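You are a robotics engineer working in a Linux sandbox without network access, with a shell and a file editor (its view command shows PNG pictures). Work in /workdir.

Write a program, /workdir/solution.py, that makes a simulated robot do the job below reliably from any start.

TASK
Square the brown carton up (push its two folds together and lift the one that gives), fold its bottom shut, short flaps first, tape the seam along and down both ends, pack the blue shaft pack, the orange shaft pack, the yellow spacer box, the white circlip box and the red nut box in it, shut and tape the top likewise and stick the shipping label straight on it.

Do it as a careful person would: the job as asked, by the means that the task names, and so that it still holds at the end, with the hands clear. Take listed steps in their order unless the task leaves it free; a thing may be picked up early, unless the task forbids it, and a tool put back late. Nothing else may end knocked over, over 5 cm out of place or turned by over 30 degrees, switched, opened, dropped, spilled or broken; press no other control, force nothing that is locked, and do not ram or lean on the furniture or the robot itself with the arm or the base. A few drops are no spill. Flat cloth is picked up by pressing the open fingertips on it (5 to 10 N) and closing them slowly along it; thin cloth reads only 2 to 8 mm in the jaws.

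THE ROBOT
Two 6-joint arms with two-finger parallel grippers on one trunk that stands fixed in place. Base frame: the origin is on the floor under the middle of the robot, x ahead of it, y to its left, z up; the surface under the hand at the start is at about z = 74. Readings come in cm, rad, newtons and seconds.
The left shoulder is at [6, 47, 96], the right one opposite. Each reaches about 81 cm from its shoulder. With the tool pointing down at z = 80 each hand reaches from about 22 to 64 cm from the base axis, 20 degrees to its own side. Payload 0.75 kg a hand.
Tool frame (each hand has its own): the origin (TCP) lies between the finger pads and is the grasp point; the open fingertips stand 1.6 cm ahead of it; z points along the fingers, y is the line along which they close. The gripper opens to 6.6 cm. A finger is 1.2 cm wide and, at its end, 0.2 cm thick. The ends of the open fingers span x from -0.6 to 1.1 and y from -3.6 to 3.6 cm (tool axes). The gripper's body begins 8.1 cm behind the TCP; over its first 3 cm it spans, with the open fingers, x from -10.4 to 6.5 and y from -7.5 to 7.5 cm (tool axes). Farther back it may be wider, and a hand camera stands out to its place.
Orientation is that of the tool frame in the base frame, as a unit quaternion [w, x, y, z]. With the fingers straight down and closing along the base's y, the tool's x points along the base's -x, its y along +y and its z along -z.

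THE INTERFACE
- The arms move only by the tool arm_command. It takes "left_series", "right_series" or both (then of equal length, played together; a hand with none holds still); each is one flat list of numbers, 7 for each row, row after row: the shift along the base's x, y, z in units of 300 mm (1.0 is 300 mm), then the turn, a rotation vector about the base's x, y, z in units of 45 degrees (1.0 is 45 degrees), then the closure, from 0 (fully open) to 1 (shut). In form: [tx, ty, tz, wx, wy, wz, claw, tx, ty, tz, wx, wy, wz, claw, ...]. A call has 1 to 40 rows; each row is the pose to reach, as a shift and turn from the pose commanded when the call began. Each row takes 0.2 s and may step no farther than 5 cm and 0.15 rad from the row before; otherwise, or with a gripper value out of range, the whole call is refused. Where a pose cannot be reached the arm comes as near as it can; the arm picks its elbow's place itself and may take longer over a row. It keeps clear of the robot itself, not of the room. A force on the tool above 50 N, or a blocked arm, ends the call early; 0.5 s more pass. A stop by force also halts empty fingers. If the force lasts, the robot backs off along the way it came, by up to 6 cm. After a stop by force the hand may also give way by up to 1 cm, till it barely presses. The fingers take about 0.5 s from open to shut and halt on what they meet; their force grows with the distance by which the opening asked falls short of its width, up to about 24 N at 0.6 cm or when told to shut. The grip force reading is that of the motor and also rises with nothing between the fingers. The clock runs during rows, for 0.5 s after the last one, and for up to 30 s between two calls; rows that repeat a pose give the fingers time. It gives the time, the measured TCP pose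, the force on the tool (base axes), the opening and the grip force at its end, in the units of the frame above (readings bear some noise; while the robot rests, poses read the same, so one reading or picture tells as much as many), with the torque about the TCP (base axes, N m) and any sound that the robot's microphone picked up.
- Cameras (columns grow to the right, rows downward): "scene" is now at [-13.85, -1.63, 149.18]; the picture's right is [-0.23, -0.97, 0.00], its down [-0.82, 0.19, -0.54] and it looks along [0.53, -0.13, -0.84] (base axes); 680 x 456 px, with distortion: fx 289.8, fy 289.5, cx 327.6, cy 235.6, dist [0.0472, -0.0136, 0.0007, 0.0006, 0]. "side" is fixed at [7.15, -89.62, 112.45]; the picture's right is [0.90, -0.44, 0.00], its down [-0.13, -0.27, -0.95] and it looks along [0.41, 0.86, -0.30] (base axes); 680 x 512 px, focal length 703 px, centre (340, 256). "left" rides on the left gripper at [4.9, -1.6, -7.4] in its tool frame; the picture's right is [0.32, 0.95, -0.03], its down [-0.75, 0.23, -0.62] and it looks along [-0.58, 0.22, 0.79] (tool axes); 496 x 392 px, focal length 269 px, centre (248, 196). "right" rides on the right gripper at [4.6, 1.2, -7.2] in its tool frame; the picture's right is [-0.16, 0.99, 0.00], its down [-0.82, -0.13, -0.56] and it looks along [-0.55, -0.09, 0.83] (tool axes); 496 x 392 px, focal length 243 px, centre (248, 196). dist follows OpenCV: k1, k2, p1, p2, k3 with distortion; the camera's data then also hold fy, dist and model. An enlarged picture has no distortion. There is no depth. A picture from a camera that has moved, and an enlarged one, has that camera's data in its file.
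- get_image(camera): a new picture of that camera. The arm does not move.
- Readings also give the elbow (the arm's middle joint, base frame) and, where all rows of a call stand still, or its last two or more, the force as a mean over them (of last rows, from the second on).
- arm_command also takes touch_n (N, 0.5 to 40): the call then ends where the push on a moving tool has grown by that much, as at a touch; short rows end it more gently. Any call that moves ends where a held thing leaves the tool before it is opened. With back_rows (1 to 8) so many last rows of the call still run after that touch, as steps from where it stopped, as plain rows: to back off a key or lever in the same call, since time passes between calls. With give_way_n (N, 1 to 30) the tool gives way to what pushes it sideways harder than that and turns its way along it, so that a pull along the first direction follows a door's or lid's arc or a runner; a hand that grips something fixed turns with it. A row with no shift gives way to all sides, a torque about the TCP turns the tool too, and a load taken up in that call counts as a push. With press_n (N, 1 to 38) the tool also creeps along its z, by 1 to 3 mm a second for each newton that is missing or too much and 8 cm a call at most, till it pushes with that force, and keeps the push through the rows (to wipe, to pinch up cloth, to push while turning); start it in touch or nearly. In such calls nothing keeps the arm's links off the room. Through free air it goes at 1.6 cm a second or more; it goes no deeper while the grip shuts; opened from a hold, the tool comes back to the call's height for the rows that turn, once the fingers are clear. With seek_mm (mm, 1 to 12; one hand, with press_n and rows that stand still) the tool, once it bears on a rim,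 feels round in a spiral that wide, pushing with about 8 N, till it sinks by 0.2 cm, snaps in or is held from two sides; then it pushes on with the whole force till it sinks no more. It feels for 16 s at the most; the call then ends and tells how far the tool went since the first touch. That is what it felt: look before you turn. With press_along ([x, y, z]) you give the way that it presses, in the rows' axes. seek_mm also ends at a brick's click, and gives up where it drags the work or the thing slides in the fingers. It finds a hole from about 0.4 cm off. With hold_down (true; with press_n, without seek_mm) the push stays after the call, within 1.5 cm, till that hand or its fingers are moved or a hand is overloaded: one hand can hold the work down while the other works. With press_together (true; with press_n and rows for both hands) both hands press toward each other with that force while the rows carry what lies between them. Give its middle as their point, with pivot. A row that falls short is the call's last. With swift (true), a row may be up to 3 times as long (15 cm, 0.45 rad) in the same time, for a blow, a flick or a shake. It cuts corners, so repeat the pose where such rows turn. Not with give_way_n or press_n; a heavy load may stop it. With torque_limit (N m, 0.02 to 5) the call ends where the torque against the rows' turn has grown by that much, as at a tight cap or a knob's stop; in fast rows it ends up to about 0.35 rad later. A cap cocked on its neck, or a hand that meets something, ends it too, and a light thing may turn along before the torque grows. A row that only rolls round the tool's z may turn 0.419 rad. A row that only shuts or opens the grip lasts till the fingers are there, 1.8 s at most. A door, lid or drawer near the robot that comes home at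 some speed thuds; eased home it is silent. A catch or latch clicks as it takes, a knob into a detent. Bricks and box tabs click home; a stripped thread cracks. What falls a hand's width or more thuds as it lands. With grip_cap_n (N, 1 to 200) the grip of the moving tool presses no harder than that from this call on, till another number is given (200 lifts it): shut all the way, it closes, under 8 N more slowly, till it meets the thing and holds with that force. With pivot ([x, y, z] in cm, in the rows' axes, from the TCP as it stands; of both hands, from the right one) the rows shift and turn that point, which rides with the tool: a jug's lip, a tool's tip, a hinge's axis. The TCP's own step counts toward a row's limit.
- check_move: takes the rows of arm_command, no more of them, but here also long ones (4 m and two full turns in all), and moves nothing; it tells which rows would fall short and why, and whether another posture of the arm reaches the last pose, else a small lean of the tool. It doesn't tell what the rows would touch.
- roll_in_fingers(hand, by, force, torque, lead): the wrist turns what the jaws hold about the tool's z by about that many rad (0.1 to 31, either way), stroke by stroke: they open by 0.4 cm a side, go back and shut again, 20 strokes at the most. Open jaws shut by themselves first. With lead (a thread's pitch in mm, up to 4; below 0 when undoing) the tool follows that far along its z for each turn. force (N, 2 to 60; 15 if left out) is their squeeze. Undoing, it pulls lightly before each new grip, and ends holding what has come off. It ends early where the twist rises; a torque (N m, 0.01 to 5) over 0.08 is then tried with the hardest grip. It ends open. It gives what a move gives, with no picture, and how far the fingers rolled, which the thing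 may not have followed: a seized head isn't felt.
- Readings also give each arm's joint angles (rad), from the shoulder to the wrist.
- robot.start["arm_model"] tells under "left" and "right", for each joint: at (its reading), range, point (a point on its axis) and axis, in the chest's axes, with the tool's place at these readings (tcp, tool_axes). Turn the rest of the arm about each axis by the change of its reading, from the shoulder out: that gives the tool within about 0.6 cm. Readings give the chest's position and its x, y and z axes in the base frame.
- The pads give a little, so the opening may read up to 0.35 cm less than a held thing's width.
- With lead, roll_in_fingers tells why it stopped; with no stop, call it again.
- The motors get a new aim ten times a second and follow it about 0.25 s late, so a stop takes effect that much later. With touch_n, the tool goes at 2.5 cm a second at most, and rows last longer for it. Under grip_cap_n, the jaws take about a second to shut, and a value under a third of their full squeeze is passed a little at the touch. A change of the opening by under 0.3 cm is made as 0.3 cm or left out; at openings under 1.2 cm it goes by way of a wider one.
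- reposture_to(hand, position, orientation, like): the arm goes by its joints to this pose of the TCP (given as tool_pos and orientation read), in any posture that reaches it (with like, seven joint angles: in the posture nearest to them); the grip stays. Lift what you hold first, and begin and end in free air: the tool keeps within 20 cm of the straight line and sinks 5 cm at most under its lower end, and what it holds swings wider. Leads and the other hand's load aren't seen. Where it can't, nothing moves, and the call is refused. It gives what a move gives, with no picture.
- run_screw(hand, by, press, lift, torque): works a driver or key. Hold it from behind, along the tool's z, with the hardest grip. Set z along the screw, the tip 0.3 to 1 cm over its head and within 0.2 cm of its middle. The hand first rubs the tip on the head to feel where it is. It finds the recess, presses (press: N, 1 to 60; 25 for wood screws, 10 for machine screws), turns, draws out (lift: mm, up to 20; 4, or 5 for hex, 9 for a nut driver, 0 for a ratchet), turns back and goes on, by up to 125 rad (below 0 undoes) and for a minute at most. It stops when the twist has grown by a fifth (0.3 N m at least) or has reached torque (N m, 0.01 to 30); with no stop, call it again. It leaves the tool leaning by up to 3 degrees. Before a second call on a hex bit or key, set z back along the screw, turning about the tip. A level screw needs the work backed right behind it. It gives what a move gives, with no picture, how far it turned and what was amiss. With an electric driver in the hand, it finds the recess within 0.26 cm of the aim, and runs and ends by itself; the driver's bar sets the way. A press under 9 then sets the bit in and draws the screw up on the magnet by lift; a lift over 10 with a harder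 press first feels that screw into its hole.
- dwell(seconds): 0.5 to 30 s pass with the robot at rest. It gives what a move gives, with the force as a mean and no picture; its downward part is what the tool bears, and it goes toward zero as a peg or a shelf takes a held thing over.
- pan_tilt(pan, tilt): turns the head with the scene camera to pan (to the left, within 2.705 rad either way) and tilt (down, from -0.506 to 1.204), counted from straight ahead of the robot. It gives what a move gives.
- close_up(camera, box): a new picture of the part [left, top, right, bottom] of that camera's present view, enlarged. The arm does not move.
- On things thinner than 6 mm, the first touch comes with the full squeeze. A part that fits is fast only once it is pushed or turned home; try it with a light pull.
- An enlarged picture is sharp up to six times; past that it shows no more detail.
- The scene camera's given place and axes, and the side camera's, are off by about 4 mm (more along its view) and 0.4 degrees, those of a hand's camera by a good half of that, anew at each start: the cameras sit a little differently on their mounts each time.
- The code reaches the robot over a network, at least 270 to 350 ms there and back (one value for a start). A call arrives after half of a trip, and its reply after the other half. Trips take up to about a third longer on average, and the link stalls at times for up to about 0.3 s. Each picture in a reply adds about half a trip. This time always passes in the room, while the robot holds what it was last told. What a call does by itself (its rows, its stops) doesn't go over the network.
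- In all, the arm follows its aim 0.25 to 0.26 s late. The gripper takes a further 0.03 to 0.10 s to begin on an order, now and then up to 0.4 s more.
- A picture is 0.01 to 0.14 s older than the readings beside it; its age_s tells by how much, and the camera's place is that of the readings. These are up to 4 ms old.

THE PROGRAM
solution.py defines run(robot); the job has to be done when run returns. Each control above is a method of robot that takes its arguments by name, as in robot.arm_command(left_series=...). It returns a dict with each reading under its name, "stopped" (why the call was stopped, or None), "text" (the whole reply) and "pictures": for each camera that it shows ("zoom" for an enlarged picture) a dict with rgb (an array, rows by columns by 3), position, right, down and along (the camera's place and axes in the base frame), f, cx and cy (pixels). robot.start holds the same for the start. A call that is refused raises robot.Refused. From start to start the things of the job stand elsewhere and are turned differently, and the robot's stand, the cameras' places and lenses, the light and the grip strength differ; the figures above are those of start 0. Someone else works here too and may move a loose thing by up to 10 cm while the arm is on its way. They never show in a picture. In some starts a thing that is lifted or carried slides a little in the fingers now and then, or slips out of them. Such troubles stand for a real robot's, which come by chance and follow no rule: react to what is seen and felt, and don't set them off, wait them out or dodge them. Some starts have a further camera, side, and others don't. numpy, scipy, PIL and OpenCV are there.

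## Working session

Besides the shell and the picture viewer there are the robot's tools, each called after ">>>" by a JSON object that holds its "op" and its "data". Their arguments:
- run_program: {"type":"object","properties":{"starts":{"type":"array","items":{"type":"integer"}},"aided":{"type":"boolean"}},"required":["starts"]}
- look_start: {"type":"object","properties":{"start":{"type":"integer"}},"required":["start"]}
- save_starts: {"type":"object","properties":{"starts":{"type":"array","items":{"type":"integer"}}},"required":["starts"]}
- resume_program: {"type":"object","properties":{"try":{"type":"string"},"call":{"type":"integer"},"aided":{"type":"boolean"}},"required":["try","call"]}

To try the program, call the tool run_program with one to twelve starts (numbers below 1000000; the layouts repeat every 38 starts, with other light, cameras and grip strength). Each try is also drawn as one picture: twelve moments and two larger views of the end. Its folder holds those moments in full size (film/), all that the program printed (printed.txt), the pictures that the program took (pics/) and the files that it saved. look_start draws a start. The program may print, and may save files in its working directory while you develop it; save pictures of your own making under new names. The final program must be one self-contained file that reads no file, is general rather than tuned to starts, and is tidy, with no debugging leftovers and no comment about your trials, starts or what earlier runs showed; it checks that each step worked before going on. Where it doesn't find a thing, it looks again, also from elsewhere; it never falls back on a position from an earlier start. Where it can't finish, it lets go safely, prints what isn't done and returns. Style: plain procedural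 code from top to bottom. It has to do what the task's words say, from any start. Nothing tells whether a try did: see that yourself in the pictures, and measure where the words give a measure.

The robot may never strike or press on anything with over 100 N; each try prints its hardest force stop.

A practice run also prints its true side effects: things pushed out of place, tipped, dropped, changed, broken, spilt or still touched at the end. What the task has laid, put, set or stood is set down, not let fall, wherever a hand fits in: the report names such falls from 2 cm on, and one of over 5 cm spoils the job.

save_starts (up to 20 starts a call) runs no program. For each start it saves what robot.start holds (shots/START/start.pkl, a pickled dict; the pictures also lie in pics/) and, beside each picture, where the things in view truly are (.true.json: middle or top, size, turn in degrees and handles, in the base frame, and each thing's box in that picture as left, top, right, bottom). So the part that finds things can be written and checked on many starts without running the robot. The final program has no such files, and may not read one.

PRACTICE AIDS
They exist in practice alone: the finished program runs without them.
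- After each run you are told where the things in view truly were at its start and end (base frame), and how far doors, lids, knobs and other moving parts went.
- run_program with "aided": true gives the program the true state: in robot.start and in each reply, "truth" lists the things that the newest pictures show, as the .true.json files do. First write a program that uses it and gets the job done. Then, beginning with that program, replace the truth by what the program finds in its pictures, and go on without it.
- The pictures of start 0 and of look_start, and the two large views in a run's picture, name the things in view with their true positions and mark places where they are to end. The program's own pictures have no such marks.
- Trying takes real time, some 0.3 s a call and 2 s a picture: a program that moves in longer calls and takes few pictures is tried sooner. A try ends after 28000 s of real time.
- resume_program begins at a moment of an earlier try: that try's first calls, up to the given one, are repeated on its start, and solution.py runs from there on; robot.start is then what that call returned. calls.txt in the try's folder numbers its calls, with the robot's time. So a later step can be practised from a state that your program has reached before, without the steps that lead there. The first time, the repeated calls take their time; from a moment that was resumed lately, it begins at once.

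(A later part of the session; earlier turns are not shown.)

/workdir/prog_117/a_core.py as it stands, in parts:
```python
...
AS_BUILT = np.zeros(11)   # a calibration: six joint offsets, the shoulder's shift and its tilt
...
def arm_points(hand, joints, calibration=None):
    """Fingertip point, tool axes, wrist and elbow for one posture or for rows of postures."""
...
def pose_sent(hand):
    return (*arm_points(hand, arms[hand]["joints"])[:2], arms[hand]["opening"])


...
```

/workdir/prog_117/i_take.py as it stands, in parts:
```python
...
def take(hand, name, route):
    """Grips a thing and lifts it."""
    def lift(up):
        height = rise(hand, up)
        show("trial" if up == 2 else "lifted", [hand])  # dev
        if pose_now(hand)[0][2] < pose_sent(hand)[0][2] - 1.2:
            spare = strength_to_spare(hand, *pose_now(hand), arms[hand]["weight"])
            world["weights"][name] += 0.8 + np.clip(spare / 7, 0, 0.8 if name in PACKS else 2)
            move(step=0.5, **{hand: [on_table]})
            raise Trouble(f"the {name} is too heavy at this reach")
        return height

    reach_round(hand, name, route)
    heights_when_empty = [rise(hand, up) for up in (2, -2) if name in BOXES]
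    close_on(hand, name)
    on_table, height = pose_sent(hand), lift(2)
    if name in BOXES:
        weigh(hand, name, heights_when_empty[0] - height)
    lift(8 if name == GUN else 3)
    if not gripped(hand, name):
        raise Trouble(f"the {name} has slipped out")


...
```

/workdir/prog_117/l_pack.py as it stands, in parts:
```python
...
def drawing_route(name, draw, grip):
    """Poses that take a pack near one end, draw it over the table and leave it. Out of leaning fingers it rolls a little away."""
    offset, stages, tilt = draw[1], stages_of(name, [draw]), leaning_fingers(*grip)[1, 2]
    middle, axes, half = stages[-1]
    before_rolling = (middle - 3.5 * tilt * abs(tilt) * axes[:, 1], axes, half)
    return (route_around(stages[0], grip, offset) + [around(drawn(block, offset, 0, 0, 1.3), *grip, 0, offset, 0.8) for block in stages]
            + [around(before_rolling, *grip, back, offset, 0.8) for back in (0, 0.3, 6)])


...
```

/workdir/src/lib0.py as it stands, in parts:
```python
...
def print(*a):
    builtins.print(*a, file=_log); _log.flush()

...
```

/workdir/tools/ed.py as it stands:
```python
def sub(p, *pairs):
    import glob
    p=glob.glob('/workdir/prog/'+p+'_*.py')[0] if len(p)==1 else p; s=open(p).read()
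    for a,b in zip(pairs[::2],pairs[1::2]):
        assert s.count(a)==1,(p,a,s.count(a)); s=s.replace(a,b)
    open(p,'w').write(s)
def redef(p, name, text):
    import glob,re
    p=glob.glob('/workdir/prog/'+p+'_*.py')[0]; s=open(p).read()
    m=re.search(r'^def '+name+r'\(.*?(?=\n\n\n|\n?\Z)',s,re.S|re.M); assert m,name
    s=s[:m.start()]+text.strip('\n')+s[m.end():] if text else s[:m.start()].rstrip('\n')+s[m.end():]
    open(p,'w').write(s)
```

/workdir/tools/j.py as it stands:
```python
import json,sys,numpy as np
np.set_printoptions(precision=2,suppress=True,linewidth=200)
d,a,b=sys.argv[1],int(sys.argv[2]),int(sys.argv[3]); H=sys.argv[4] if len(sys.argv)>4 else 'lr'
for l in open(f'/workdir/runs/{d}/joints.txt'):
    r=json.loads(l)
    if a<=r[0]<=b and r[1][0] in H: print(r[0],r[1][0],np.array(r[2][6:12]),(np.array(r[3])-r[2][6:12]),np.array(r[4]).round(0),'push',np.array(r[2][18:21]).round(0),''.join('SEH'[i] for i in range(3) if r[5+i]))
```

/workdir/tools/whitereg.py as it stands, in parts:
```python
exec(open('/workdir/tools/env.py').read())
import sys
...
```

```bash
cd /workdir && python3 - <<'EOF'
exec(open('/workdir/tools/ed.py').read())
sub('i','''    on_table, height = pose_sent(hand), lift(2)
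''','''    on_table = pose_sent(hand)
    height = lift(2)
''')
EOF
grep -n -E 'orange|end grip|drawn|trial|lifted|down |CARTON|CKPT pack' runs/117_start39/log.txt | sed -n '4,60p' | cut -d: -f2- | cut -c1-200
```

```text
266 trial r p [ 51.18 -48.12  76.79] dp [-0.14  0.18 -0.34] dR [0.  0.6 0.5] F [  7.9   1.7 -12.1] w 2.16
267 lifted r p [ 51.42 -48.18  84.97] dp [ 0.1   0.12 -0.17] dR [0.  0.3 0.1] F [  1.   -1.  -11.4] w 2.16
376 CKPT packing the blue shaft pack t 849.60 cpu 60.36
387 end grip r p [ 71.07 -33.94  74.84] dp [-0.09  0.03 -0.02] dR [ 0.1 -0.1  0.1] F [7.9 2.9 4.6] w 3.63
389 drawn r p [ 53.8  -38.34  75.93] dp [-0.1   0.02 -0.16] dR [ 0.4  0.1 -0.5] F [ 8.8  2.9 -8.6] w 3.0
401 trial r p [ 59.29 -28.28  76.89] dp [0.04 0.14 0.16] dR [-0.3  0.   0.4] F [  7.3   1.8 -11.6] w 2.94
402 lifted r p [ 59.32 -28.21  79.79] dp [0.07 0.22 0.06] dR [-0.  -0.1  0.3] F [  0.8   0.3 -13.2] w 2.94
407 down r p [33.38  0.47 76.01] dp [-0.39  0.05 -0.41] dR [-0.4  0.3  0.1] F [-6.9 -8.5  0.1] w 2.94
414 CKPT packing the orange shaft pack t 937.30 cpu 63.07
416 not spotted orange shaft pack scene
416 spotted orange shaft pack scene 0.99 0.53 [62.22  7.1  75.04] -80.80 err [-0.06 -0.11 -0.07] -0.80
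416 CARTON [ 38.51 -17.   -52.5 ]
445 trial l p [28.24 31.25 76.75] dp [ 0.15 -0.21  0.04] dR [-0.  -0.1 -0.8] F [ 1.5 -1.4 -8.2] w 5.04
447 lifted l p [28.32 31.26 79.83] dp [ 0.23 -0.2   0.12] dR [ 0.  -0.  -0.5] F [-0.9 -0.5 -9.8] w 5.04
481 trial l p [38.76 35.08 76.61] dp [-0.28  0.02 -0.09] dR [ 0.4  0.2 -0.5] F [ 0.   0.4 -8.6] w 5.04
483 lifted l p [39.14 34.85 79.85] dp [ 0.11 -0.2   0.15] dR [-0.1 -0.3 -0.3] F [ 0.  -0.5 -7.9] w 5.04
490 draw orange shaft pack left -10.82 LLLLpppppRppppp (0 0 25)
492 spotted orange shaft pack left 0.78 0.51 [62.36  7.2  75.04] -80.50 err [ 0.08 -0.01 -0.07] -0.50
494 spotted orange shaft pack left 0.86 0.51 [62.41  7.14 75.04] -80.40 err [ 0.14 -0.07 -0.07] -0.40
496 end grip l p [61.08 17.69 75.1 ] dp [ 0.25 -0.19  0.37] dR [ 0.  -0.5 -0.6] F [-6.8  3.7  5.2] w 3.51
499 drawn l p [33.61 38.15 75.91] dp [-0.02 -0.07 -0.05] dR [ 0.1  0.1 -0.2] F [ 5.6 -6.2 -8.3] w 2.79
503 spotted orange shaft pack left 0.85 0.80 [40.05 29.32 75.04] -55.70 err [ 0.47  0.11 -0.07] 0.30
503 CARTON [ 35.   0. -90.]
517 plan orange shaft pack (left (0 0 13) (0 2.50 -4.50) 0)
519 spotted orange shaft pack left 0.95 0.63 [39.79 29.12 75.04] -56.00 err [ 0.22 -0.1  -0.07] -0.00
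521 spotted orange shaft pack left 0.99 0.59 [39.81 29.13 75.04] -56.10 err [ 0.23 -0.09 -0.07] -0.10
523 grip orange shaft pack l p [40.44 29.21 74.53] dp [ 0.33 -0.14  0.05] dR [-0.2 -0.3  0.2] F [-5.5  3.3  4.6] w 2.86
524 trial l p [40.54 29.27 76.69] dp [ 0.43 -0.07  0.2 ] dR [-0.3 -0.4  0.3] F [  4.6  -2.9 -11.2] w 2.71
525 lifted l p [40.33 29.34 79.59] dp [ 0.22 -0.    0.1 ] dR [-0.2  0.1  0. ] F [ -0.8   0.4 -11.6] w 2.71
527 in hand orange shaft pack [ 0.01  0.16 -0.26 10.83 -0.09 -0.1 ] 0.94 0.73 (off [-0.03  0.13 -0.43])
530 down l p [37.36 -0.19 76.  ] dp [-0.13  0.05 -0.34] dR [ 0.3  0.1 -0.3] F [ 0.6 -1.8 -1.2] w 2.71
531 inside ((blue [-0.11 -3.14 -3.03] -89.00 0) (orange [-0.07  2.06 -2.63] -90.00 6))
535 inside ((blue [-0.11 -3.14 -3.03] -89.00 0) (orange [-0.27  2.17 -3.03] -90.00 0))
536 CKPT packing the yellow spacer box t 1215.60 cpu 71.22
547 trial l p [41.92 36.26 76.67] dp [-0.29 -0.02 -0.04] dR [ 0.3  0.3 -0.3] F [ 4.5 -0.3 -9.6] w 5.04
549 lifted l p [42.03 36.14 79.74] dp [-0.18 -0.15  0.03] dR [-0.1  0.2 -0.4] F [-0.8 -0.2 -8.7] w 5.04
554 down l p [35.47 -9.28 80.02] dp [ 0.21  0.15 -0.14] dR [0.2 0.  0.5] F [-2.4  4.7  3.3] w 5.04
555 inside ((blue [-0.13 -3.14 -3.03] -89.00 0) (orange [-0.29  2.16 -3.03] -90.00 0) (yellow [8.6  0.29 0.27] 91.00 1))
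559 inside ((blue [-0.13 -3.14 -3.03] -89.00 0) (orange [-0.29  2.16 -3.03] -90.00 0) (yellow [8.7  0.29 0.17] 91.00 0))
560 CKPT packing the white circlip box t 1271.30 cpu 72.71
571 trial l p [30.72 21.38 76.71] dp [-0.   -0.14 -0.02] dR [-0.  -0.3 -0.4] F [ 1.7  0.2 -7.9] w 5.04
573 lifted l p [30.88 21.18 80.06] dp [ 0.15 -0.34  0.33] dR [-0.3 -0.3 -0.5] F [ 0.4 -0.7 -7.8] w 5.04
578 down l p [35.11  9.02 78.68] dp [ 0.14  0.32 -0.15] dR [ 0.5 -0.4  0.3] F [0.6 0.9 2.4] w 5.04
579 inside ((blue [-0.12 -3.14 -3.03] -89.00 0) (orange [-0.27  2.16 -3.03] -90.00 0) (yellow [8.71 0.29 0.17] 91.00 0) (white [-8.59 -0.07  0.57] 91.00 0))
583 inside ((blue [-0.12 -3.14 -3.03] -89.00 0) (orange [-0.27  2.16 -3.03] -90.00 0) (yellow [8.71 0.29 0.17] 91.00 0) (white [-8.49 -0.17  0.17] 91.00 0))
584 CKPT packing the red nut box t 1326.80 cpu 75.68
598 trial l p [24.59 30.73 76.66] dp [ 0.    0.17 -0.06] dR [ 0.1 -0.1  0.2] F [ 5.2 -3.9 -9.4] w 5.23
600 lifted l p [24.93 30.44 79.82] dp [ 0.34 -0.13  0.1 ] dR [-0.2 -0.1 -0.1] F [ 1.9 -1.5 -8.1] w 5.21
606 down l p [34.81 -0.77 78.68] dp [-0.13  0.02 -0.15] dR [ 0.1  0.3 -0.1] F [-0.1 -0.6  1.5] w 5.08
607 inside ((blue [-0.13 -3.11 -3.03] -89.00 0) (orange [-0.28  2.2  -3.03] -90.00 0) (yellow [8.7  0.32 0.17] 91.00 0) (white [-8.51 -0.13  0.17] 91.00 0) (red [ 0.19 -0.31  0.47] 90.00 3))
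611 inside ((blue [-0.13 -3.11 -3.03] -89.00 0) (orange [-0.28  2.2  -3.03] -90.00 0) (yellow [8.7  0.32 0.17] 91.00 0) (white [-8.51 -0.13  0.17] 91.00 0) (red [ 0.19 -0.31  0.17] 90.00 0))
670 trial r p [ 51.6  -48.15  76.77] dp [-0.27  0.13 -0.37] dR [ 0.   0.3 -0.3] F [  7.1   1.6 -12.6] w 2.18
671 lifted r p [ 51.93 -48.24  85.15] dp [0.06 0.04 0.01] dR [-0.1 -0.1  0. ] F [ 1.8 -0.5 -9.1] w 2.18
```

```bash
cd /workdir && grep -n -E 'SQUEEZE|set_jaws' prog_111/*.py | cut -c1-220; diff prog_111/i_take.py prog/i_take.py | head -120; ls runs/117_start39 | grep -v -E 'view_|state_'
```

```text
prog_111/a_core.py:522:def set_jaws(opening, hands, squeeze=200):
prog_111/e_calibrate.py:46:    set_jaws(0 if True in views else FULL_OPENING, [hand])
prog_111/g_carry.py:97:    set_jaws(0, HANDS)
prog_111/g_carry.py:124:    set_jaws(0, [hand])
prog_111/g_carry.py:126:    set_jaws(4.5, [hand])
prog_111/i_take.py:7:SQUEEZES = {**dict.fromkeys(PACKS, 20), **dict.fromkeys(BOXES, 7), GUN: 200}
prog_111/i_take.py:58:    set_jaws(0, [hand], SQUEEZES[name])
prog_111/i_take.py:148:    set_jaws(opening, [hand])
prog_111/l_pack.py:210:    set_jaws(0, [hand], SQUEEZES[name])
prog_111/m_label.py:75:    set_jaws(0, ["left"])
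prog_111/m_label.py:96:    set_jaws(1.6, ["left"])
6,7c6
< LIKELY_WEIGHTS = {**dict.fromkeys(PACKS, 5.5), **dict(zip(BOXES, (2.3, 1.5, 2.1))), GUN: 3.5, LABEL: 0.0}
< SQUEEZES = {**dict.fromkeys(PACKS, 20), **dict.fromkeys(BOXES, 7), GUN: 200}
---
> LIKELY_WEIGHTS = {**dict.fromkeys(PACKS, 5.5), **dict(zip(BOXES, (3.0, 1.6, 3.0))), GUN: 3.5, LABEL: 0.0}
12,13c11,13
<     before = things[name][0]
<     if not (confirmed(name, look(hand)) or confirmed(name, look_closely(corners_of(*things[name]), 5))):
---
>     before, view = things[name][0], look(hand)
>     if not (confirmed(name, view) or confirmed(name, look_closely(corners_of(*things[name]), 5))):
>         spotted(name, view, 0.8)
53a54,58
> def squeeze(hand, name):
>     """Shuts the jaws as hard as a thing needs it. The grip for a heavy box would dent a light one."""
>     set_jaws(0, [hand], float(np.clip(3.3 * world["weights"][name], 8, 17)) if name in BOXES else 20 if name in PACKS else 200)
> 
> 
58c63
<     set_jaws(0, [hand], SQUEEZES[name])
---
>     squeeze(hand, name)
69,70c74,75
< def grasp(hand, name, route):
<     """Grips a thing. route() gives the poses that lead to the grip, from where the thing was last seen."""
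---
> def reach_round(hand, name, route):
>     """Brings the open jaws round a thing. route() gives the poses that lead there, from where the thing was last seen."""
73c78,92
<     close_on(hand, name)
---
> 
> 
> def rise(hand, up):
>     """Raises a hand slowly and gives the height at which it comes to rest."""
>     move(step=0.5, hold=2, **{hand: [shifted(hand, up * Z)]})
>     return reading(hand, "tool_pos")[2]
> 
> 
> def weigh(hand, name, sag):
>     """Notes a box as heavier, and grips it harder, if the hand has come to rest lower with it than without it."""
>     levers = point_rates(hand, arms[hand]["joints"][None], np.zeros(3))[1][0, 2]
>     give = (levers ** 2 * (1 + LOAD_FRICTION) / JOINT_STIFFNESS).sum() / 100
>     arms[hand]["weight"] = world["weights"][name] = arms[hand]["weight"] + np.clip(0.75 * sag / give, 0, 0.75 * LIKELY_WEIGHTS[name])
>     note("weighed", name, sag / give, world["weights"][name])  # dev
>     squeeze(hand, name)
78,86c97,114
<     grasp(hand, name, route)
<     move(step=0.5, hold=2, **{hand: [shifted(hand, 2 * Z)]})
<     show("trial", [hand]); note("strength", strength_to_spare(hand, *pose_now(hand), arms[hand]["weight"]), arms[hand]["weight"])  # dev
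<     if pose_now(hand)[0][2] < pose_sent(hand)[0][2] - 1.2:
<         world["weights"][name] += 0.8 + np.clip(strength_to_spare(hand, *pose_now(hand), arms[hand]["weight"]) / 7, 0, 0.8 if name in PACKS else 2)
<         move(step=0.5, **{hand: [shifted(hand, -2 * Z)]})
<         raise Trouble(f"the {name} is too heavy at this reach")
<     move(step=0.8, **{hand: [shifted(hand, (8 if name == GUN else 3) * Z)]})
<     show("lifted", [hand])  # dev
---
>     def lift(up):
>         height = rise(hand, up)
>         show("trial" if up == 2 else "lifted", [hand])  # dev
>         if pose_now(hand)[0][2] < pose_sent(hand)[0][2] - 1.2:
>             spare = strength_to_spare(hand, *pose_now(hand), arms[hand]["weight"])
>             world["weights"][name] += 0.8 + np.clip(spare / 7, 0, 0.8 if name in PACKS else 2)
>             move(step=0.5, **{hand: [on_table]})
>             raise Trouble(f"the {name} is too heavy at this reach")
>         return height
> 
>     reach_round(hand, name, route)
>     heights_when_empty = [rise(hand, up) for up in (2, -2) if name in BOXES]
>     close_on(hand, name)
>     on_table = pose_sent(hand)
>     height = lift(2)
>     if name in BOXES:
>         weigh(hand, name, heights_when_empty[0] - height)
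>     lift(8 if name == GUN else 3)
calls.txt
film
film.png
joints.txt
log.txt
pics
printed.txt
solution.py
```

```bash
cd /workdir && cat exp/sq.py; echo ------; cat exp/sq3.py | head -40; ls -d runs/11[2-6]_* | tr '\n' ' '; grep -h -E 'squeeze|SQ' runs/116_*/log.txt | head -20 | cut -c1-220
```

```text
def bob(n=2, up=2.0):
    out = []
    for _ in range(n):
        move(step=0.5, hold=2, left=[shifted('left', up * Z)]); out += [float(reading('left', 'tool_pos')[2])]; F = float(reading('left', 'wrist_force')[2])
        move(step=0.5, hold=1, left=[shifted('left', -up * Z)])
    return np.array(out), F
def job(robot):
    wake_up(robot); survey(); fragile = True
    for name in sorted(BOXES, key=lambda n: 'white' not in n):
      for attempt in range(2):
        try:
            find(name)
            room, grip = max((min(room_to_grip('left', name, things[name], g), 0.5) - 0.001 * k, g) for k, g in enumerate(upright(MOVING_GRIPS, 7)))
            if room < -0.3: note('skip', name); break
            route = lambda: route_around(things[name], grip)
            come_around('left', name, route); move(step=0.7, hold=1, left=route()[2:])
            z0, F0 = bob(); set_jaws(0, ['left'], 7); z1, F1 = bob()
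            r = point_rates('left', arms['left']['joints'][None], np.zeros(3))[1][0, 2]; give = (r ** 2 * (1 + LOAD_FRICTION) / JOINT_STIFFNESS).sum() / 100
            lifts = []
            for f in (1, 2, 3, 4, 5):
                set_jaws(6.2, ['left']); set_jaws(0, ['left'], f); ask('dwell', seconds=1); home = pose_sent('left')
                try: move(step=0.5, hold=4, left=[shifted('left', 1.5 * Z)])
                except Trouble: pass
                look('left'); t = DEV['truth'][name]; lifts.append((f, round(t['centre'][2] + DEV['gauge'][2] - things[name][0][2], 1)))
                move(step=0.5, left=[home])
                if lifts[-1][1] > 1.1: break
            ws = []
            set_jaws(6.2, ['left'])
            for f in (7, 11, 13, 15, 18, 21, 200):
                set_jaws(0, ['left'], f); ws.append(float(reading('left', 'width')))
            note('SQ', name.split()[0], grip[1:], 'W', (z0 - z1) / give, F0 - F1, lifts, ws, float(reading('left', 'finger_force')))
            set_jaws(6.6, ['left']); withdraw('left', 7); park('left'); break
        except Trouble as t:
            note('T', str(t)); free_hands()
------
def job(robot):
    DEV['allow']=DEV.get('troubles',0)+1
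    pack('yellow spacer box')
runs/112_start23 runs/112_start26 runs/112_start4 runs/112_start46 runs/112_start52 runs/112_start66 runs/113_start4 runs/114_start52 runs/115_start52 runs/116_start1 runs/116_start2 runs/116_start22 runs/116_start3 runs/116_start4 runs/116_start5 runs/116_start52 runs/116_start6 runs/116_start66 runs/116_start7 165 SQ white (0 0) W [0.71 0.95] 0.70 ((1 1.60)) (5.04 5.01 4.98 4.98 4.98 4.95 4.89) 31.50
209 SQ yellow (-24 0) W [1.68 1.8 ] 3.00 ((1 0.10) (2 0.50) (3 1.40)) (5.04 5.04 5.01 5.01 5.01 5.01 4.95) 31.40
247 SQ red (0 0) W [2.29 1.72] 3.10 ((1 0.20) (2 1.40)) (5.04 5.04 5.01 5.01 5.01 4.98 4.95) 31.40
167 SQ white (0 0) W [ 0.55 -0.74] -0.50 ((1 1.70)) (4.58 4.52 4.39 4.12 3.78 3.78 3.06) 28.30
205 SQ yellow (0 0) W [4.42 3.56] 5.20 ((1 0.30) (2 1.60)) (4.60 4.60 4.58 4.54 4.52 4.52 4.01) 23.20
244 SQ red (0 0) W [2.43 3.71] 3.40 ((1 0.40) (2 1.40)) (4.64 4.62 4.60 4.56 4.43 4.43 3.67) 23.80
167 SQ white (0 0) W [1.42 2.13] 3.30 ((1 1.60)) (4.82 4.80 4.79 4.79 4.77 4.75 4.56) 26.60
207 SQ yellow (0 0) W [4.2  3.67] 4.20 ((1 1.00) (2 1.20)) (4.84 4.83 4.82 4.82 4.80 4.79 4.75) 31.10
246 SQ red (-16 0) W [2.79 3.64] 5.30 ((1 0.40) (2 1.20)) (4.84 4.83 4.82 4.82 4.80 4.79 4.75) 31.70
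165 SQ white (0 0) W [2.4  2.09] 2.40 ((1 1.40)) (5.07 5.03 5.03 5.00 4.96 4.96 4.39) 28.10
209 SQ yellow (0 0) W [4.72 4.3 ] 3.30 ((1 0.10) (2 0.10) (3 1.20)) (5.07 5.07 5.07 5.03 5.03 5.03 5.00) 30.00
259 SQ red (0 0) W [5.26 4.97] 5.90 ((1 0.10) (2 0.10) (3 0.10) (4 1.40)) (5.07 5.07 5.07 5.03 5.03 5.03 4.96) 29.60
171 SQ white (-16 0) W [2.58 1.37] 2.40 ((1 0.30) (2 2.10)) (4.49 4.22 3.83 3.39 3.03 2.63 2.18) 28.50
211 SQ yellow (0 0) W [2.04 1.53] 2.00 ((1 0.30) (2 1.80)) (4.62 4.60 4.25 4.00 3.71 3.35 2.44) 29.30
262 SQ red (8 7) W [1.09 1.59] 1.30 ((1 0.30) (2 0.40) (3 0.60) (4 1.20)) (4.75 4.72 4.65 4.42 4.22 3.87 2.96) 28.90
170 SQ white (0 0) W [2.26 1.51] 3.20 ((1 1.30)) (5.37 5.35 5.32 5.32 5.29 5.29 5.24) 31.40
226 SQ yellow (0 -7) W [1.98 6.62] 4.20 ((1 0.00) (2 0.10) (3 0.10) (4 0.20) (5 0.40)) (5.54 5.54 5.51 5.51 5.51 5.48 5.45) 31.30
258 SQ red (0 0) W [2.55 3.57] 3.80 ((1 1.40)) (5.37 5.37 5.35 5.35 5.35 5.32 5.29) 31.50
168 SQ white (0 0) W [1.4  1.27] 2.80 ((1 1.20)) (5.14 5.14 5.11 5.11 5.11 5.07 5.07) 24.40
224 SQ yellow (0 0) W [4.36 5.08] 6.00 ((1 0.10) (2 0.10) (3 0.10) (4 0.10) (5 0.10)) (5.14 5.14 5.14 5.14 5.14 5.11 5.11) 24.80
```

```bash
cd /workdir && cat > /tmp/pk.py <<'EOF'
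import glob,re
import numpy as np
rows=[]
for f in sorted(glob.glob('runs/09[5-9]_*/log.txt')+glob.glob('runs/1*_*/log.txt')):
    L=open(f).read().split('\n')
    for i,l in enumerate(L):
        m=re.match(r'\d+ grip (blue|orange) shaft pack (\w) .* w ([\d.]+)',l)
        if m:
            t=[x for x in L[i+1:i+6] if ' lifted ' in x]
            tr=[x for x in L[i+1:i+6] if ' trial ' in x]
            if t and tr:
                dp=lambda s: float(re.search(r'dp \[(.*?)\]',s).group(1).split()[2])
                rows.append((float(t[0].split()[-1]),dp(tr[0]),dp(t[0]),m.group(1),f[5:-8]))
rows.sort()
w=np.array([r[0] for r in rows]); print(len(rows),np.percentile(w,[0,5,25,50,75,95,100]))
for r in rows[:16]: print(r)
print(np.percentile([r[1] for r in rows],[0,5,25,50,75,95,100]))
for r in sorted(rows,key=lambda r:-r[1]-r[2])[:10]: print(r)
EOF
python3 /tmp/pk.py
```

```text
140 [2.71 2.9  2.94 2.97 3.1  3.25 3.33]
(2.71, 0.2, 0.1, 'orange', '117_start39')
(2.73, -0.34, 0.11, 'blue', '117_start59')
(2.75, 0.36, 0.44, 'orange', '097_start15')
(2.76, 0.17, 0.28, 'blue', '117_start43')
(2.76, 0.63, 0.72, 'blue', '100_start1')
(2.77, -0.27, -0.21, 'orange', '110_start34')
(2.9, -0.1, 0.31, 'orange', '110_start37')
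(2.9, 0.83, 0.82, 'orange', '105_start8')
(2.91, -0.3, -0.27, 'orange', '117_start41')
(2.91, -0.26, -0.36, 'blue', '117_start41')
(2.92, -0.3, -0.37, 'blue', '111_start52')
(2.92, -0.23, -0.5, 'orange', '111_start52')
(2.92, -0.11, -3.21, 'orange', '111_start52')
(2.92, -0.0, 0.36, 'blue', '105_start0')
(2.92, 0.03, -0.09, 'orange', '111_start52')
(2.92, 0.44, 0.48, 'orange', '105_start0')
[-0.57   -0.3205 -0.1025  0.28    0.5     0.83    0.91  ]
(2.92, 0.88, 0.97, 'orange', '111_start70')
(3.15, 0.91, 0.75, 'blue', '110_start26')
(2.9, 0.83, 0.82, 'orange', '105_start8')
(3.15, 0.88, 0.71, 'blue', '111_start26')
(3.15, 0.68, 0.9, 'blue', '117_start26')
(3.08, 0.82, 0.75, 'orange', '110_start32')
(3.1, 0.81, 0.75, 'blue', '097_start21')
(3.08, 0.79, 0.76, 'blue', '111_start46')
(3.02, 0.9, 0.62, 'blue', '097_start26')
(3.15, 0.83, 0.68, 'blue', '105_start26')
```

```bash
cd /workdir && cat runs/117_start39/printed.txt | head; ls runs/117_start39 | grep -E 'view_0(4[1-9]|5[0-3])' | tr '\n' ' '; sed -n '488,535p' runs/117_start39/calls.txt | cut -c1-150; python3 tools/j.py 117_start39 492 502 l | cut -c1-200
```

```text
view_0412_inside.pkl view_0415_carton.pkl view_0416_conf_orangepack.pkl view_0416_spot_orangepack.pkl view_0419_carton.pkl view_0428_carton.pkl view_0431_spot_yellowbox.pkl view_0432_spot_whitebox.pkl view_0433_spot_redbox.pkl view_0435_conf_redbox.pkl view_0437_conf_redbox.pkl view_0439_conf_redbox.pkl view_0456_conf_yellowbox.pkl view_0458_conf_yellowbox.pkl view_0460_conf_yellowbox.pkl view_0469_conf_yellowbox.pkl view_0471_conf_yellowbox.pkl view_0473_conf_yellowbox.pkl view_0475_conf_yellowbox.pkl view_0492_conf_orangepack.pkl view_0494_conf_orangepack.pkl view_0503_conf_orangepack.pkl view_0506_carton.pkl view_0515_carton.pkl view_0519_conf_orangepack.pkl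 view_0521_conf_orangepack.pkl view_0527_held.pkl view_0528_carton.pkl view_0531_inside.pkl view_0535_inside.pkl view_0537_carton.pkl view_0538_spot_yellowbox.pkl 488 1093.1 s arm_command
489 1095.4 s arm_command
490 1099.1 s arm_command
491 1104.1 s arm_command
492 1104.4 s get_image
493 1106.3 s arm_command
494 1106.7 s get_image
495 1109.0 s arm_command
496 1111.2 s arm_command
497 1113.1 s arm_command
498 1122.0 s arm_command
499 1127.9 s arm_command
500 1129.5 s arm_command
501 1131.2 s arm_command
502 1132.9 s arm_command
503 1133.3 s get_image
504 1140.1 s arm_command
505 1144.1 s arm_command
506 1144.5 s close_up
507 1146.6 s arm_command
508 1148.7 s arm_command
509 1149.9 s arm_command
510 1155.0 s arm_command
511 1155.3 s get_image
512 1156.8 s arm_command
513 1159.5 s arm_command
514 1161.0 s arm_command
515 1161.3 s close_up
516 1166.4 s arm_command
517 1170.9 s arm_command
518 1175.1 s arm_command
519 1175.5 s get_image
520 1177.3 s arm_command
521 1177.7 s get_image
522 1180.2 s arm_command
523 1182.5 s arm_command
524 1184.5 s arm_command
525 1187.0 s arm_command
526 1193.8 s arm_command
527 1194.1 s close_up
528 1194.7 s close_up
529 1200.1 s arm_command
530 1202.2 s arm_command
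531 1202.5 s get_image
532 1204.0 s arm_command
533 1205.9 s arm_command
534 1210.1 s arm_command
535 1210.5 s get_image
493 l [ 0.63  0.9   1.1  -0.47  0.88 -0.55] [-0.   -0.01  0.01 -0.   -0.   -0.01] [-10.   7.   2.] push [0. 0. 0.] E
495 l [ 0.61  1.01  1.01 -0.47  0.85 -0.56] [ 0.   -0.   -0.   -0.    0.   -0.01] [-12.   8.   4.] push [0. 0. 0.] E
496 l [ 0.61  1.01  1.01 -0.47  0.85 -0.56] [ 0.   -0.   -0.01 -0.    0.   -0.01] [-7.  4.  5.] push [0. 0. 0.] E
497 l [ 0.62  1.01  0.95 -0.49  0.95 -0.57] [ 0.   -0.    0.    0.    0.   -0.01] [-10.   8.   1.] push [0. 0. 3.] E
498 l [ 0.85  0.58  1.85 -0.66  0.87  0.43] [-0.    0.   -0.01  0.    0.   -0.  ] [ 7. -7. -6.] push [0. 0. 3.] E
499 l [ 0.64  0.29  2.46 -1.09  0.52  0.59] [ 0.  0. -0.  0.  0. -0.] [ 6. -6. -8.] push [0. 0. 3.] E
500 l [ 0.65  0.32  2.5  -1.27  0.45  0.81] [-0.01 -0.03 -0.    0.    0.02 -0.03] [ 0.  5. 23.] push [0. 0. 0.] E
501 l [ 0.65  0.3   2.5  -1.25  0.46  0.79] [-0.   -0.    0.    0.01 -0.   -0.01] [ 6. -3. -6.] push [0. 0. 0.] E
502 l [ 0.75  0.08  2.52 -0.9   0.6   0.49] [ 0.    0.01  0.    0.   -0.   -0.  ] [ 5. -3. -6.] push [0. 0. 0.] E
```

```bash
cd /workdir && cat > solution.py <<'EOF'
def run(robot):
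    r = robot.dwell(seconds=0.5)
    print(r["left_width"], r["left_finger_force"])
EOF
```

```text
(no output)
```

>>> {"op": "resume_program", "data": {"try": "117_start39", "call": 499}}

```text
start 39: the program ran to its end; ended at 1129 s after 1 calls; force stops 0; side effects: ct shafts orange is still touched; picture: runs/118_start39/film.png
truly, at the start (base frame, cm): brown carton middle [45.8, -4.9, 74.0], turned -81.0 degrees; blue shaft pack middle [68.5, -23.2, 75.0], turned -75.0 degrees; brown carton inside top [41.4, -5.6, 82.2], turned -81.0 degrees; orange shaft pack middle [62.5, 7.3, 75.0], turned -80.0 degrees; yellow spacer box middle [38.8, 33.4, 75.5], turned -100.0 degrees; white circlip box middle [30.9, 21.8, 75.5], turned -109.0 degrees; red nut box middle [41.2, 18.1, 75.5], turned -128.0 degrees; shipping label middle [50.2, 29.2, 81.2], turned -81.0 degrees; label feeder middle [52.7, 29.7, 77.4], turned -81.0 degrees; brown carton left bottom flap middle [36.3, -0.8, 74.7], turned to 0.0 degrees (shut 90.0, open 0.0); brown carton left wall middle [44.9, 0.6, 74.7], turned to 2.0 degrees (shut 90.0, open 0.0); brown carton front bottom flap middle [36.8, -6.3, 74.0], turned to 0.0 degrees (shut 90.0, open 0.0); brown carton left top flap middle [53.6, 1.9, 74.7], turned to 0.0 degrees (shut 90.0, open 0.0); brown carton back bottom flap middle [39.3, -22.1, 75.0], turned to 0.0 degrees (shut 90.0, open 0.0); brown carton front top flap middle [54.8, -3.4, 74.0], turned to 0.0 degrees (shut 90.0, open 0.0); brown carton back wall middle [48.3, -20.7, 75.0], turned to 178.0 degrees (shut 90.0, open 0.0)
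truly, at the end (base frame, cm): brown carton middle [45.3, -12.0, 79.1], turned -51.0 degrees; blue shaft pack middle [36.4, -18.5, 76.0], turned -51.0 degrees; brown carton inside top [38.9, -17.1, 74.6], turned -51.0 degrees; orange shaft pack middle [39.5, 29.1, 75.5], turned -58.0 degrees; yellow spacer box middle [42.0, 37.0, 75.5], turned 120.0 degrees; white circlip box middle [30.9, 21.8, 75.5], turned -109.0 degrees; red nut box middle [24.9, 30.2, 75.5], turned -60.0 degrees; shipping label middle [50.2, 29.2, 81.2], turned -81.0 degrees; label feeder middle [52.7, 29.7, 77.4], turned -81.0 degrees; brown carton right top flap middle [47.7, -28.1, 87.8], turned to -10.8 degrees (shut 90.0, open 0.0); brown carton left wall middle [30.1, -6.1, 79.1], turned to 92.1 degrees (shut 90.0, open 0.0); brown carton back top flap middle [31.6, -22.1, 88.2], turned to -9.4 degrees (shut 90.0, open 0.0); brown carton left top flap middle [29.7, -5.5, 87.8], turned to -10.3 degrees (shut 90.0, open 0.0)
truly, parts that move: brown carton left bottom flap turns from 90 (shut) to 0 (open) degrees: 0 at the start, -14.5 to 103.3 on the way, 89.7 at the end; brown carton left wall turns from 90 (shut) to 0 (open) degrees: 2 at the start, 2 to 98.5 on the way, 92.1 at the end; brown carton front bottom flap turns from 90 (shut) to 0 (open) degrees: 0 at the start, -0.3 to 90.3 on the way, 90 at the end; brown carton left top flap turns from 90 (shut) to 0 (open) degrees: 0 at the start, -15.2 to 0 on the way, -10.3 at the end; brown carton back bottom flap turns from 90 (shut) to 0 (open) degrees: 0 at the start, -0.6 to 90.3 on the way, 90 at the end; brown carton front top flap turns from 90 (shut) to 0 (open) degrees: 0 at the start, -9.6 to 1.4 on the way, -9.6 at the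 end; brown carton back wall turns from 90 (shut) to 0 (open) degrees: 178 at the start, 45 to 178 on the way, 87.9 at the end; brown carton right bottom flap turns from 90 (shut) to 0 (open) degrees: -0 at the start, -14.6 to 106.7 on the way, 89.7 at the end
2.79 16.6
```

>>> {"op": "resume_program", "data": {"try": "117_start39", "call": 502}}

```text
start 39: the program ran to its end; ended at 1134 s after 1 calls; force stops 0; side effects: ct shafts orange broken; picture: runs/119_start39/film.png
truly, at the start (base frame, cm): brown carton middle [45.8, -4.9, 74.0], turned -81.0 degrees; blue shaft pack middle [68.5, -23.2, 75.0], turned -75.0 degrees; brown carton inside top [41.4, -5.6, 82.2], turned -81.0 degrees; orange shaft pack middle [62.5, 7.3, 75.0], turned -80.0 degrees; yellow spacer box middle [38.8, 33.4, 75.5], turned -100.0 degrees; white circlip box middle [30.9, 21.8, 75.5], turned -109.0 degrees; red nut box middle [41.2, 18.1, 75.5], turned -128.0 degrees; shipping label middle [50.2, 29.2, 81.2], turned -81.0 degrees; label feeder middle [52.7, 29.7, 77.4], turned -81.0 degrees; brown carton left bottom flap middle [36.3, -0.8, 74.7], turned to 0.0 degrees (shut 90.0, open 0.0); brown carton left wall middle [44.9, 0.6, 74.7], turned to 2.0 degrees (shut 90.0, open 0.0); brown carton front bottom flap middle [36.8, -6.3, 74.0], turned to 0.0 degrees (shut 90.0, open 0.0); brown carton left top flap middle [53.6, 1.9, 74.7], turned to 0.0 degrees (shut 90.0, open 0.0); brown carton back bottom flap middle [39.3, -22.1, 75.0], turned to 0.0 degrees (shut 90.0, open 0.0); brown carton front top flap middle [54.8, -3.4, 74.0], turned to 0.0 degrees (shut 90.0, open 0.0); brown carton back wall middle [48.3, -20.7, 75.0], turned to 178.0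 degrees (shut 90.0, open 0.0)
truly, at the end (base frame, cm): brown carton middle [45.3, -12.0, 79.1], turned -51.0 degrees; blue shaft pack middle [36.4, -18.5, 76.0], turned -51.0 degrees; brown carton inside top [38.9, -17.1, 74.6], turned -51.0 degrees; orange shaft pack middle [39.8, 29.3, 75.0], turned -56.0 degrees; yellow spacer box middle [42.0, 37.0, 75.5], turned 120.0 degrees; white circlip box middle [30.9, 21.8, 75.5], turned -109.0 degrees; red nut box middle [24.9, 30.2, 75.5], turned -60.0 degrees; shipping label middle [50.2, 29.2, 81.2], turned -81.0 degrees; label feeder middle [52.7, 29.7, 77.4], turned -81.0 degrees; brown carton right top flap middle [47.7, -28.1, 87.8], turned to -10.8 degrees (shut 90.0, open 0.0); brown carton left top flap middle [29.7, -5.5, 87.8], turned to -10.3 degrees (shut 90.0, open 0.0); brown carton left wall middle [30.1, -6.1, 79.1], turned to 92.1 degrees (shut 90.0, open 0.0); brown carton back top flap middle [31.6, -22.1, 88.2], turned to -9.4 degrees (shut 90.0, open 0.0)
truly, parts that move: brown carton left bottom flap turns from 90 (shut) to 0 (open) degrees: 0 at the start, 0 to 0 on the way, 0 at the end; brown carton left wall turns from 90 (shut) to 0 (open) degrees: 2 at the start, 2 to 92.1 on the way, 92.1 at the end; brown carton front bottom flap turns from 90 (shut) to 0 (open) degrees: 0 at the start, 0 to 0 on the way, 0 at the end; brown carton left top flap turns from 90 (shut) to 0 (open) degrees: 0 at the start, -10.3 to 0 on the way, -10.3 at the end; brown carton back bottom flap turns from 90 (shut) to 0 (open) degrees: 0 at the start, 0 to 0 on the way, 0 at the end; brown carton front top flap turns from 90 (shut) to 0 (open) degrees: 0 at the start, 0 to 0 on the way, 0 at the end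; brown carton back wall turns from 90 (shut) to 0 (open) degrees: 178 at the start, 178 to 178 on the way, 178 at the end; brown carton right top flap turns from 90 (shut) to 0 (open) degrees: -10.8 at the start, -10.8 to -10.8 on the way, -10.8 at the end
5.5 0.1
```

```bash
cd /workdir && cat > /tmp/sd.py <<'EOF'
exec(open('/workdir/tools/env.py').read())
import collections
out=collections.defaultdict(list)
for f in sorted(glob.glob('runs/10[5-9]_*/log.txt')+glob.glob('runs/11*_*/log.txt')):
    L=open(f).read().split('\n'); J=collections.defaultdict(dict)
    for l in open(f.replace('log','joints')):
        r=json.loads(l); J[r[0]][r[1]]=r
    side=None
    for l in L:
        m=re.match(r'\d+ draw .* pack (\w+) .*\((.*)\)',l)
        if m: side=abs(int(m.group(2).split()[2])); hand=m.group(1)
        m=re.match(r'(\d+) drawn .* w ([\d.]+)',l)
        if m and side is not None:
            r=J[int(m.group(1))+1].get(hand)
            if r:
                d=arm_points(hand,np.array(r[3]),AS_BUILT)[0]-arm_points(hand,np.array(r[2][6:12]),AS_BUILT)[0]
                out[side].append((round(d[2],1),round(r[4][2])))
for s in sorted(out):
    a=np.array(out[s]); print(s,len(a),'dz',np.percentile(a[:,0],[0,25,50,75,100]),'F',np.percentile(a[:,1],[0,25,50,75,100]))
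EOF
python3 /tmp/sd.py
```

```text
0 32 dz [-0.1  -0.    0.15  0.2   0.5 ] F [-4.   5.   7.5 12.  17. ]
9 24 dz [-0.1   0.1   0.25  0.4   0.7 ] F [-6.   -2.    7.5  13.25 16.  ]
18 29 dz [0.  0.2 0.3 0.4 1.5] F [-4.  1.  9. 15. 24.]
25 20 dz [0.4  0.65 0.8  0.9  1.3 ] F [ 0.    3.    7.5  12.25 24.  ]
31 9 dz [-0.6  0.7  1.   1.3  1.5] F [ 0.  4.  6. 17. 27.]
34 5 dz [-0.5  0.2  0.8  1.   1.8] F [-4.  2.  9. 10. 22.]
```

```bash
cd /workdir && python3 - <<'EOF'
exec(open('/workdir/tools/ed.py').read())
sub('l','''    before_rolling = (middle - 3.5 * tilt * abs(tilt) * axes[:, 1], axes, half)
''','''    before_rolling = (middle - 3.5 * tilt * abs(tilt) * axes[:, 1] + (0.2 + 3.5 * tilt ** 2) * Z, axes, half)
''','''draw it over the table and leave it. Out of leaning fingers it rolls a little away."""''','''draw it over the table and leave it. In leaning fingers it stands on an edge, and rolls off it."""''')
EOF
for s in 46 43; do grep -E 'inside|plan |in hand .*(pack|box)|weighed' runs/117_start$s/log.txt | cut -c1-210 | sed 's/  */ /g'; done
```

```text
149 weighed red nut box -1.12 3.00
169 weighed yellow spacer box -1.08 3.00
457 plan blue shaft pack (right (180 16 -13) (0 -2.50 -4.50) 16)
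467 in hand blue shaft pack [ 0.28 0.17 0.44 -10.21 -0.39 0.19] 0.90 0.79 (off [-0.03 0. 0.01])
471 inside ((blue [ 0.13 -2.67 -2.73] -91.00 18))
475 inside ((blue [ 0.04 -2.78 -3.13] -91.00 0))
493 plan orange shaft pack (right (0 0 0) (0 2.50 -4.50) 0)
505 in hand orange shaft pack [-0.01 -0.08 0.39 -1.38 -0.33 -0.22] 1.00 0.67 (off [0.01 0.06 0.09])
509 inside ((blue [-0.01 -2.46 -3.13] -91.00 0) (orange [-0.1 2.54 -2.63] 87.00 12))
513 inside ((blue [-0.05 -3.96 -3.13] -94.00 0) (orange [ 0. 2.45 -3.13] 87.00 0))
516 plan yellow spacer box (left (180 -8 0) (-8.20 0 -1.70) -8)
525 weighed yellow spacer box -0.75 3.00
530 in hand yellow spacer box [ 0.2 -0.01 0.14 0.39 0.02 -0.05] 1.00 0.54 (off [ 0.1 0.06 -0.14])
534 inside ((blue [ 0.01 -4.26 -3.13] -94.00 0) (orange [ 0.02 2.14 -3.13] 87.00 0) (yellow [-8.09 -0.02 0.37] 87.00 0))
538 inside ((blue [-0.03 -5.57 -3.13] -88.00 0) (orange [-0.02 3.24 -3.13] 82.00 0) (yellow [-8.26 -0.73 -1.53] 87.00 38))
541 plan white circlip box (left (0 16 0) (0.30 0 -1.70) 16)
550 weighed white circlip box -2.03 1.60
554 in hand white circlip box [ 0.07 0. 0.2 0.54 -1.47 0.28] 0.97 0.60 (off [ 0.04 -0.05 -0.11])
558 inside ((blue [-0.04 -5.54 -3.13] -88.00 0) (orange [-0.04 3.27 -3.13] 82.00 0) (yellow [-8.27 -0.71 -1.53] 87.00 38) (white [ 0.41 -0.12 0.37] -92.00 0))
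562 inside ((blue [-0.04 -5.64 -3.13] -88.00 0) (orange [-0.05 3.37 -3.13] 82.00 0) (yellow [-8.27 -0.71 -1.53] 86.00 38) (white [ 0.15 -0.93 -1.53] -92.00 44))
565 plan red nut box (left (0 32 0) (8.80 0 -1.70) 40)
585 plan red nut box (left (0 32 0) (8.80 0 -1.70) 40)
594 weighed red nut box -0.17 3.00
598 in hand red nut box [-0.16 0.04 0.35 0.67 -1.29 0.01] 0.99 0.58 (off [-0. -0.01 0.04])
602 inside ((blue [-0. -5.65 -3.13] -88.00 0) (orange [-0.01 3.36 -3.13] 82.00 0) (yellow [-8.24 -0.72 -1.53] 86.00 38) (white [ 0.18 -0.94 -1.53] -92.00 44) (red [ 9.05 -0.03 0.57] -93.00 5))
606 inside ((blue [-0.06 -6.65 -3.13] -93.00 0) (orange [ 0.07 3.76 -3.13] 84.00 0) (yellow [-8.17 0.08 -2.53] 80.00 0) (white [ 0.18 -3.14 -2.53] -93.00 90) (red [ 8.69 -0.95 -1.43] -95.00 42))
153 weighed white circlip box -0.18 1.60
171 weighed red nut box -1.78 3.00
446 plan blue shaft pack (right (180 16 -7) (0 -2.50 -4.50) 16)
456 in hand blue shaft pack [ 0.5 0.14 0.24 -5.82 0.3 -0.22] 1.00 0.85 (off [ 0.1 -0.04 -0.18])
460 inside ((blue [-0.09 -2.77 -2.53] -92.00 77))
464 inside ((blue [-0.09 -2.87 -2.93] -92.00 91))
483 plan orange shaft pack (left (0 32 0) (0 2.50 -4.50) 24)
493 in hand orange shaft pack [-0.3 0.17 0.22 1.8 -0.39 0.03] 1.00 0.61 (off [ 0.02 -0.18 0.04])
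497 inside ((blue [-0.17 -2.52 -2.83] -92.00 89) (orange [ 0.02 2.48 -2.43] -91.00 11))
501 inside ((blue [-0.04 -4.02 -2.93] -88.00 91) (orange [ 0.02 2.68 -3.03] -91.00 1))
504 plan yellow spacer box (left (180 0 7) (-8.20 0 -1.70) 0)
513 weighed yellow spacer box 2.10 4.57
518 in hand yellow spacer box [ 0.13 0.03 0.43 1.45 0.35 -0.49] 0.99 0.58 (off [-0.18 0.46 0.39])
522 inside ((blue [ 0.07 -4.29 -2.83] -88.00 89) (orange [ 0.02 2.41 -3.03] -91.00 1) (yellow [-8.31 0.3 0.47] 87.00 4))
526 inside ((blue [-0.02 -4.7 -2.93] -86.00 91) (orange [ 0.01 2.51 -3.03] -92.00 1) (yellow [-8.46 -1.11 -0.93] 91.00 40))
529 plan white circlip box (left (0 8 0) (0.30 0 -1.70) 8)
538 weighed white circlip box -0.90 1.60
542 in hand white circlip box [-0.14 0.06 0.21 -1. -0.33 0.21] 0.95 0.57 (off [ 0.07 -0.2 0.2 ])
546 inside ((blue [-0.03 -4.65 -2.93] -86.00 91) (orange [ 0.01 2.55 -3.03] -92.00 1) (yellow [-8.47 -1.05 -0.93] 91.00 40) (white [ 0.2 -0.04 0.27] -92.00 0))
550 inside ((blue [ 0.08 -4.95 -2.93] -85.00 91) (orange [ 0.07 3.56 -3.03] -96.00 1) (yellow [-8.38 -0.75 -1.23] 93.00 39) (white [-0.08 -0.45 -1.03] -89.00 38))
562 weighed red nut box -0.97 3.00
572 plan red nut box (left (180 32 0) (8.80 0 -1.70) 32)
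581 weighed red nut box -1.09 3.00
585 in hand red nut box [ 0.24 -0.02 -0.26 2.31 0.56 0.14] 1.00 0.64 (off [-0.12 0.16 0.02])
589 inside ((blue [ 0.08 -4.98 -2.93] -85.00 90) (orange [ 0.07 3.53 -3.03] -96.00 1) (yellow [-8.38 -0.78 -1.23] 93.00 39) (white [-0.09 -0.48 -1.03] -89.00 38) (red [8.7 0.13 0.47] -92.00 2))
593 inside ((blue [ 0.08 -4.98 -2.93] -85.00 90) (orange [ 0.07 3.53 -3.03] -96.00 0) (yellow [-8.38 -0.78 -1.23] 93.00 39) (white [-0.09 -0.48 -1.13] -89.00 38) (red [8.69 0.23 0.37] -92.00 2))
```

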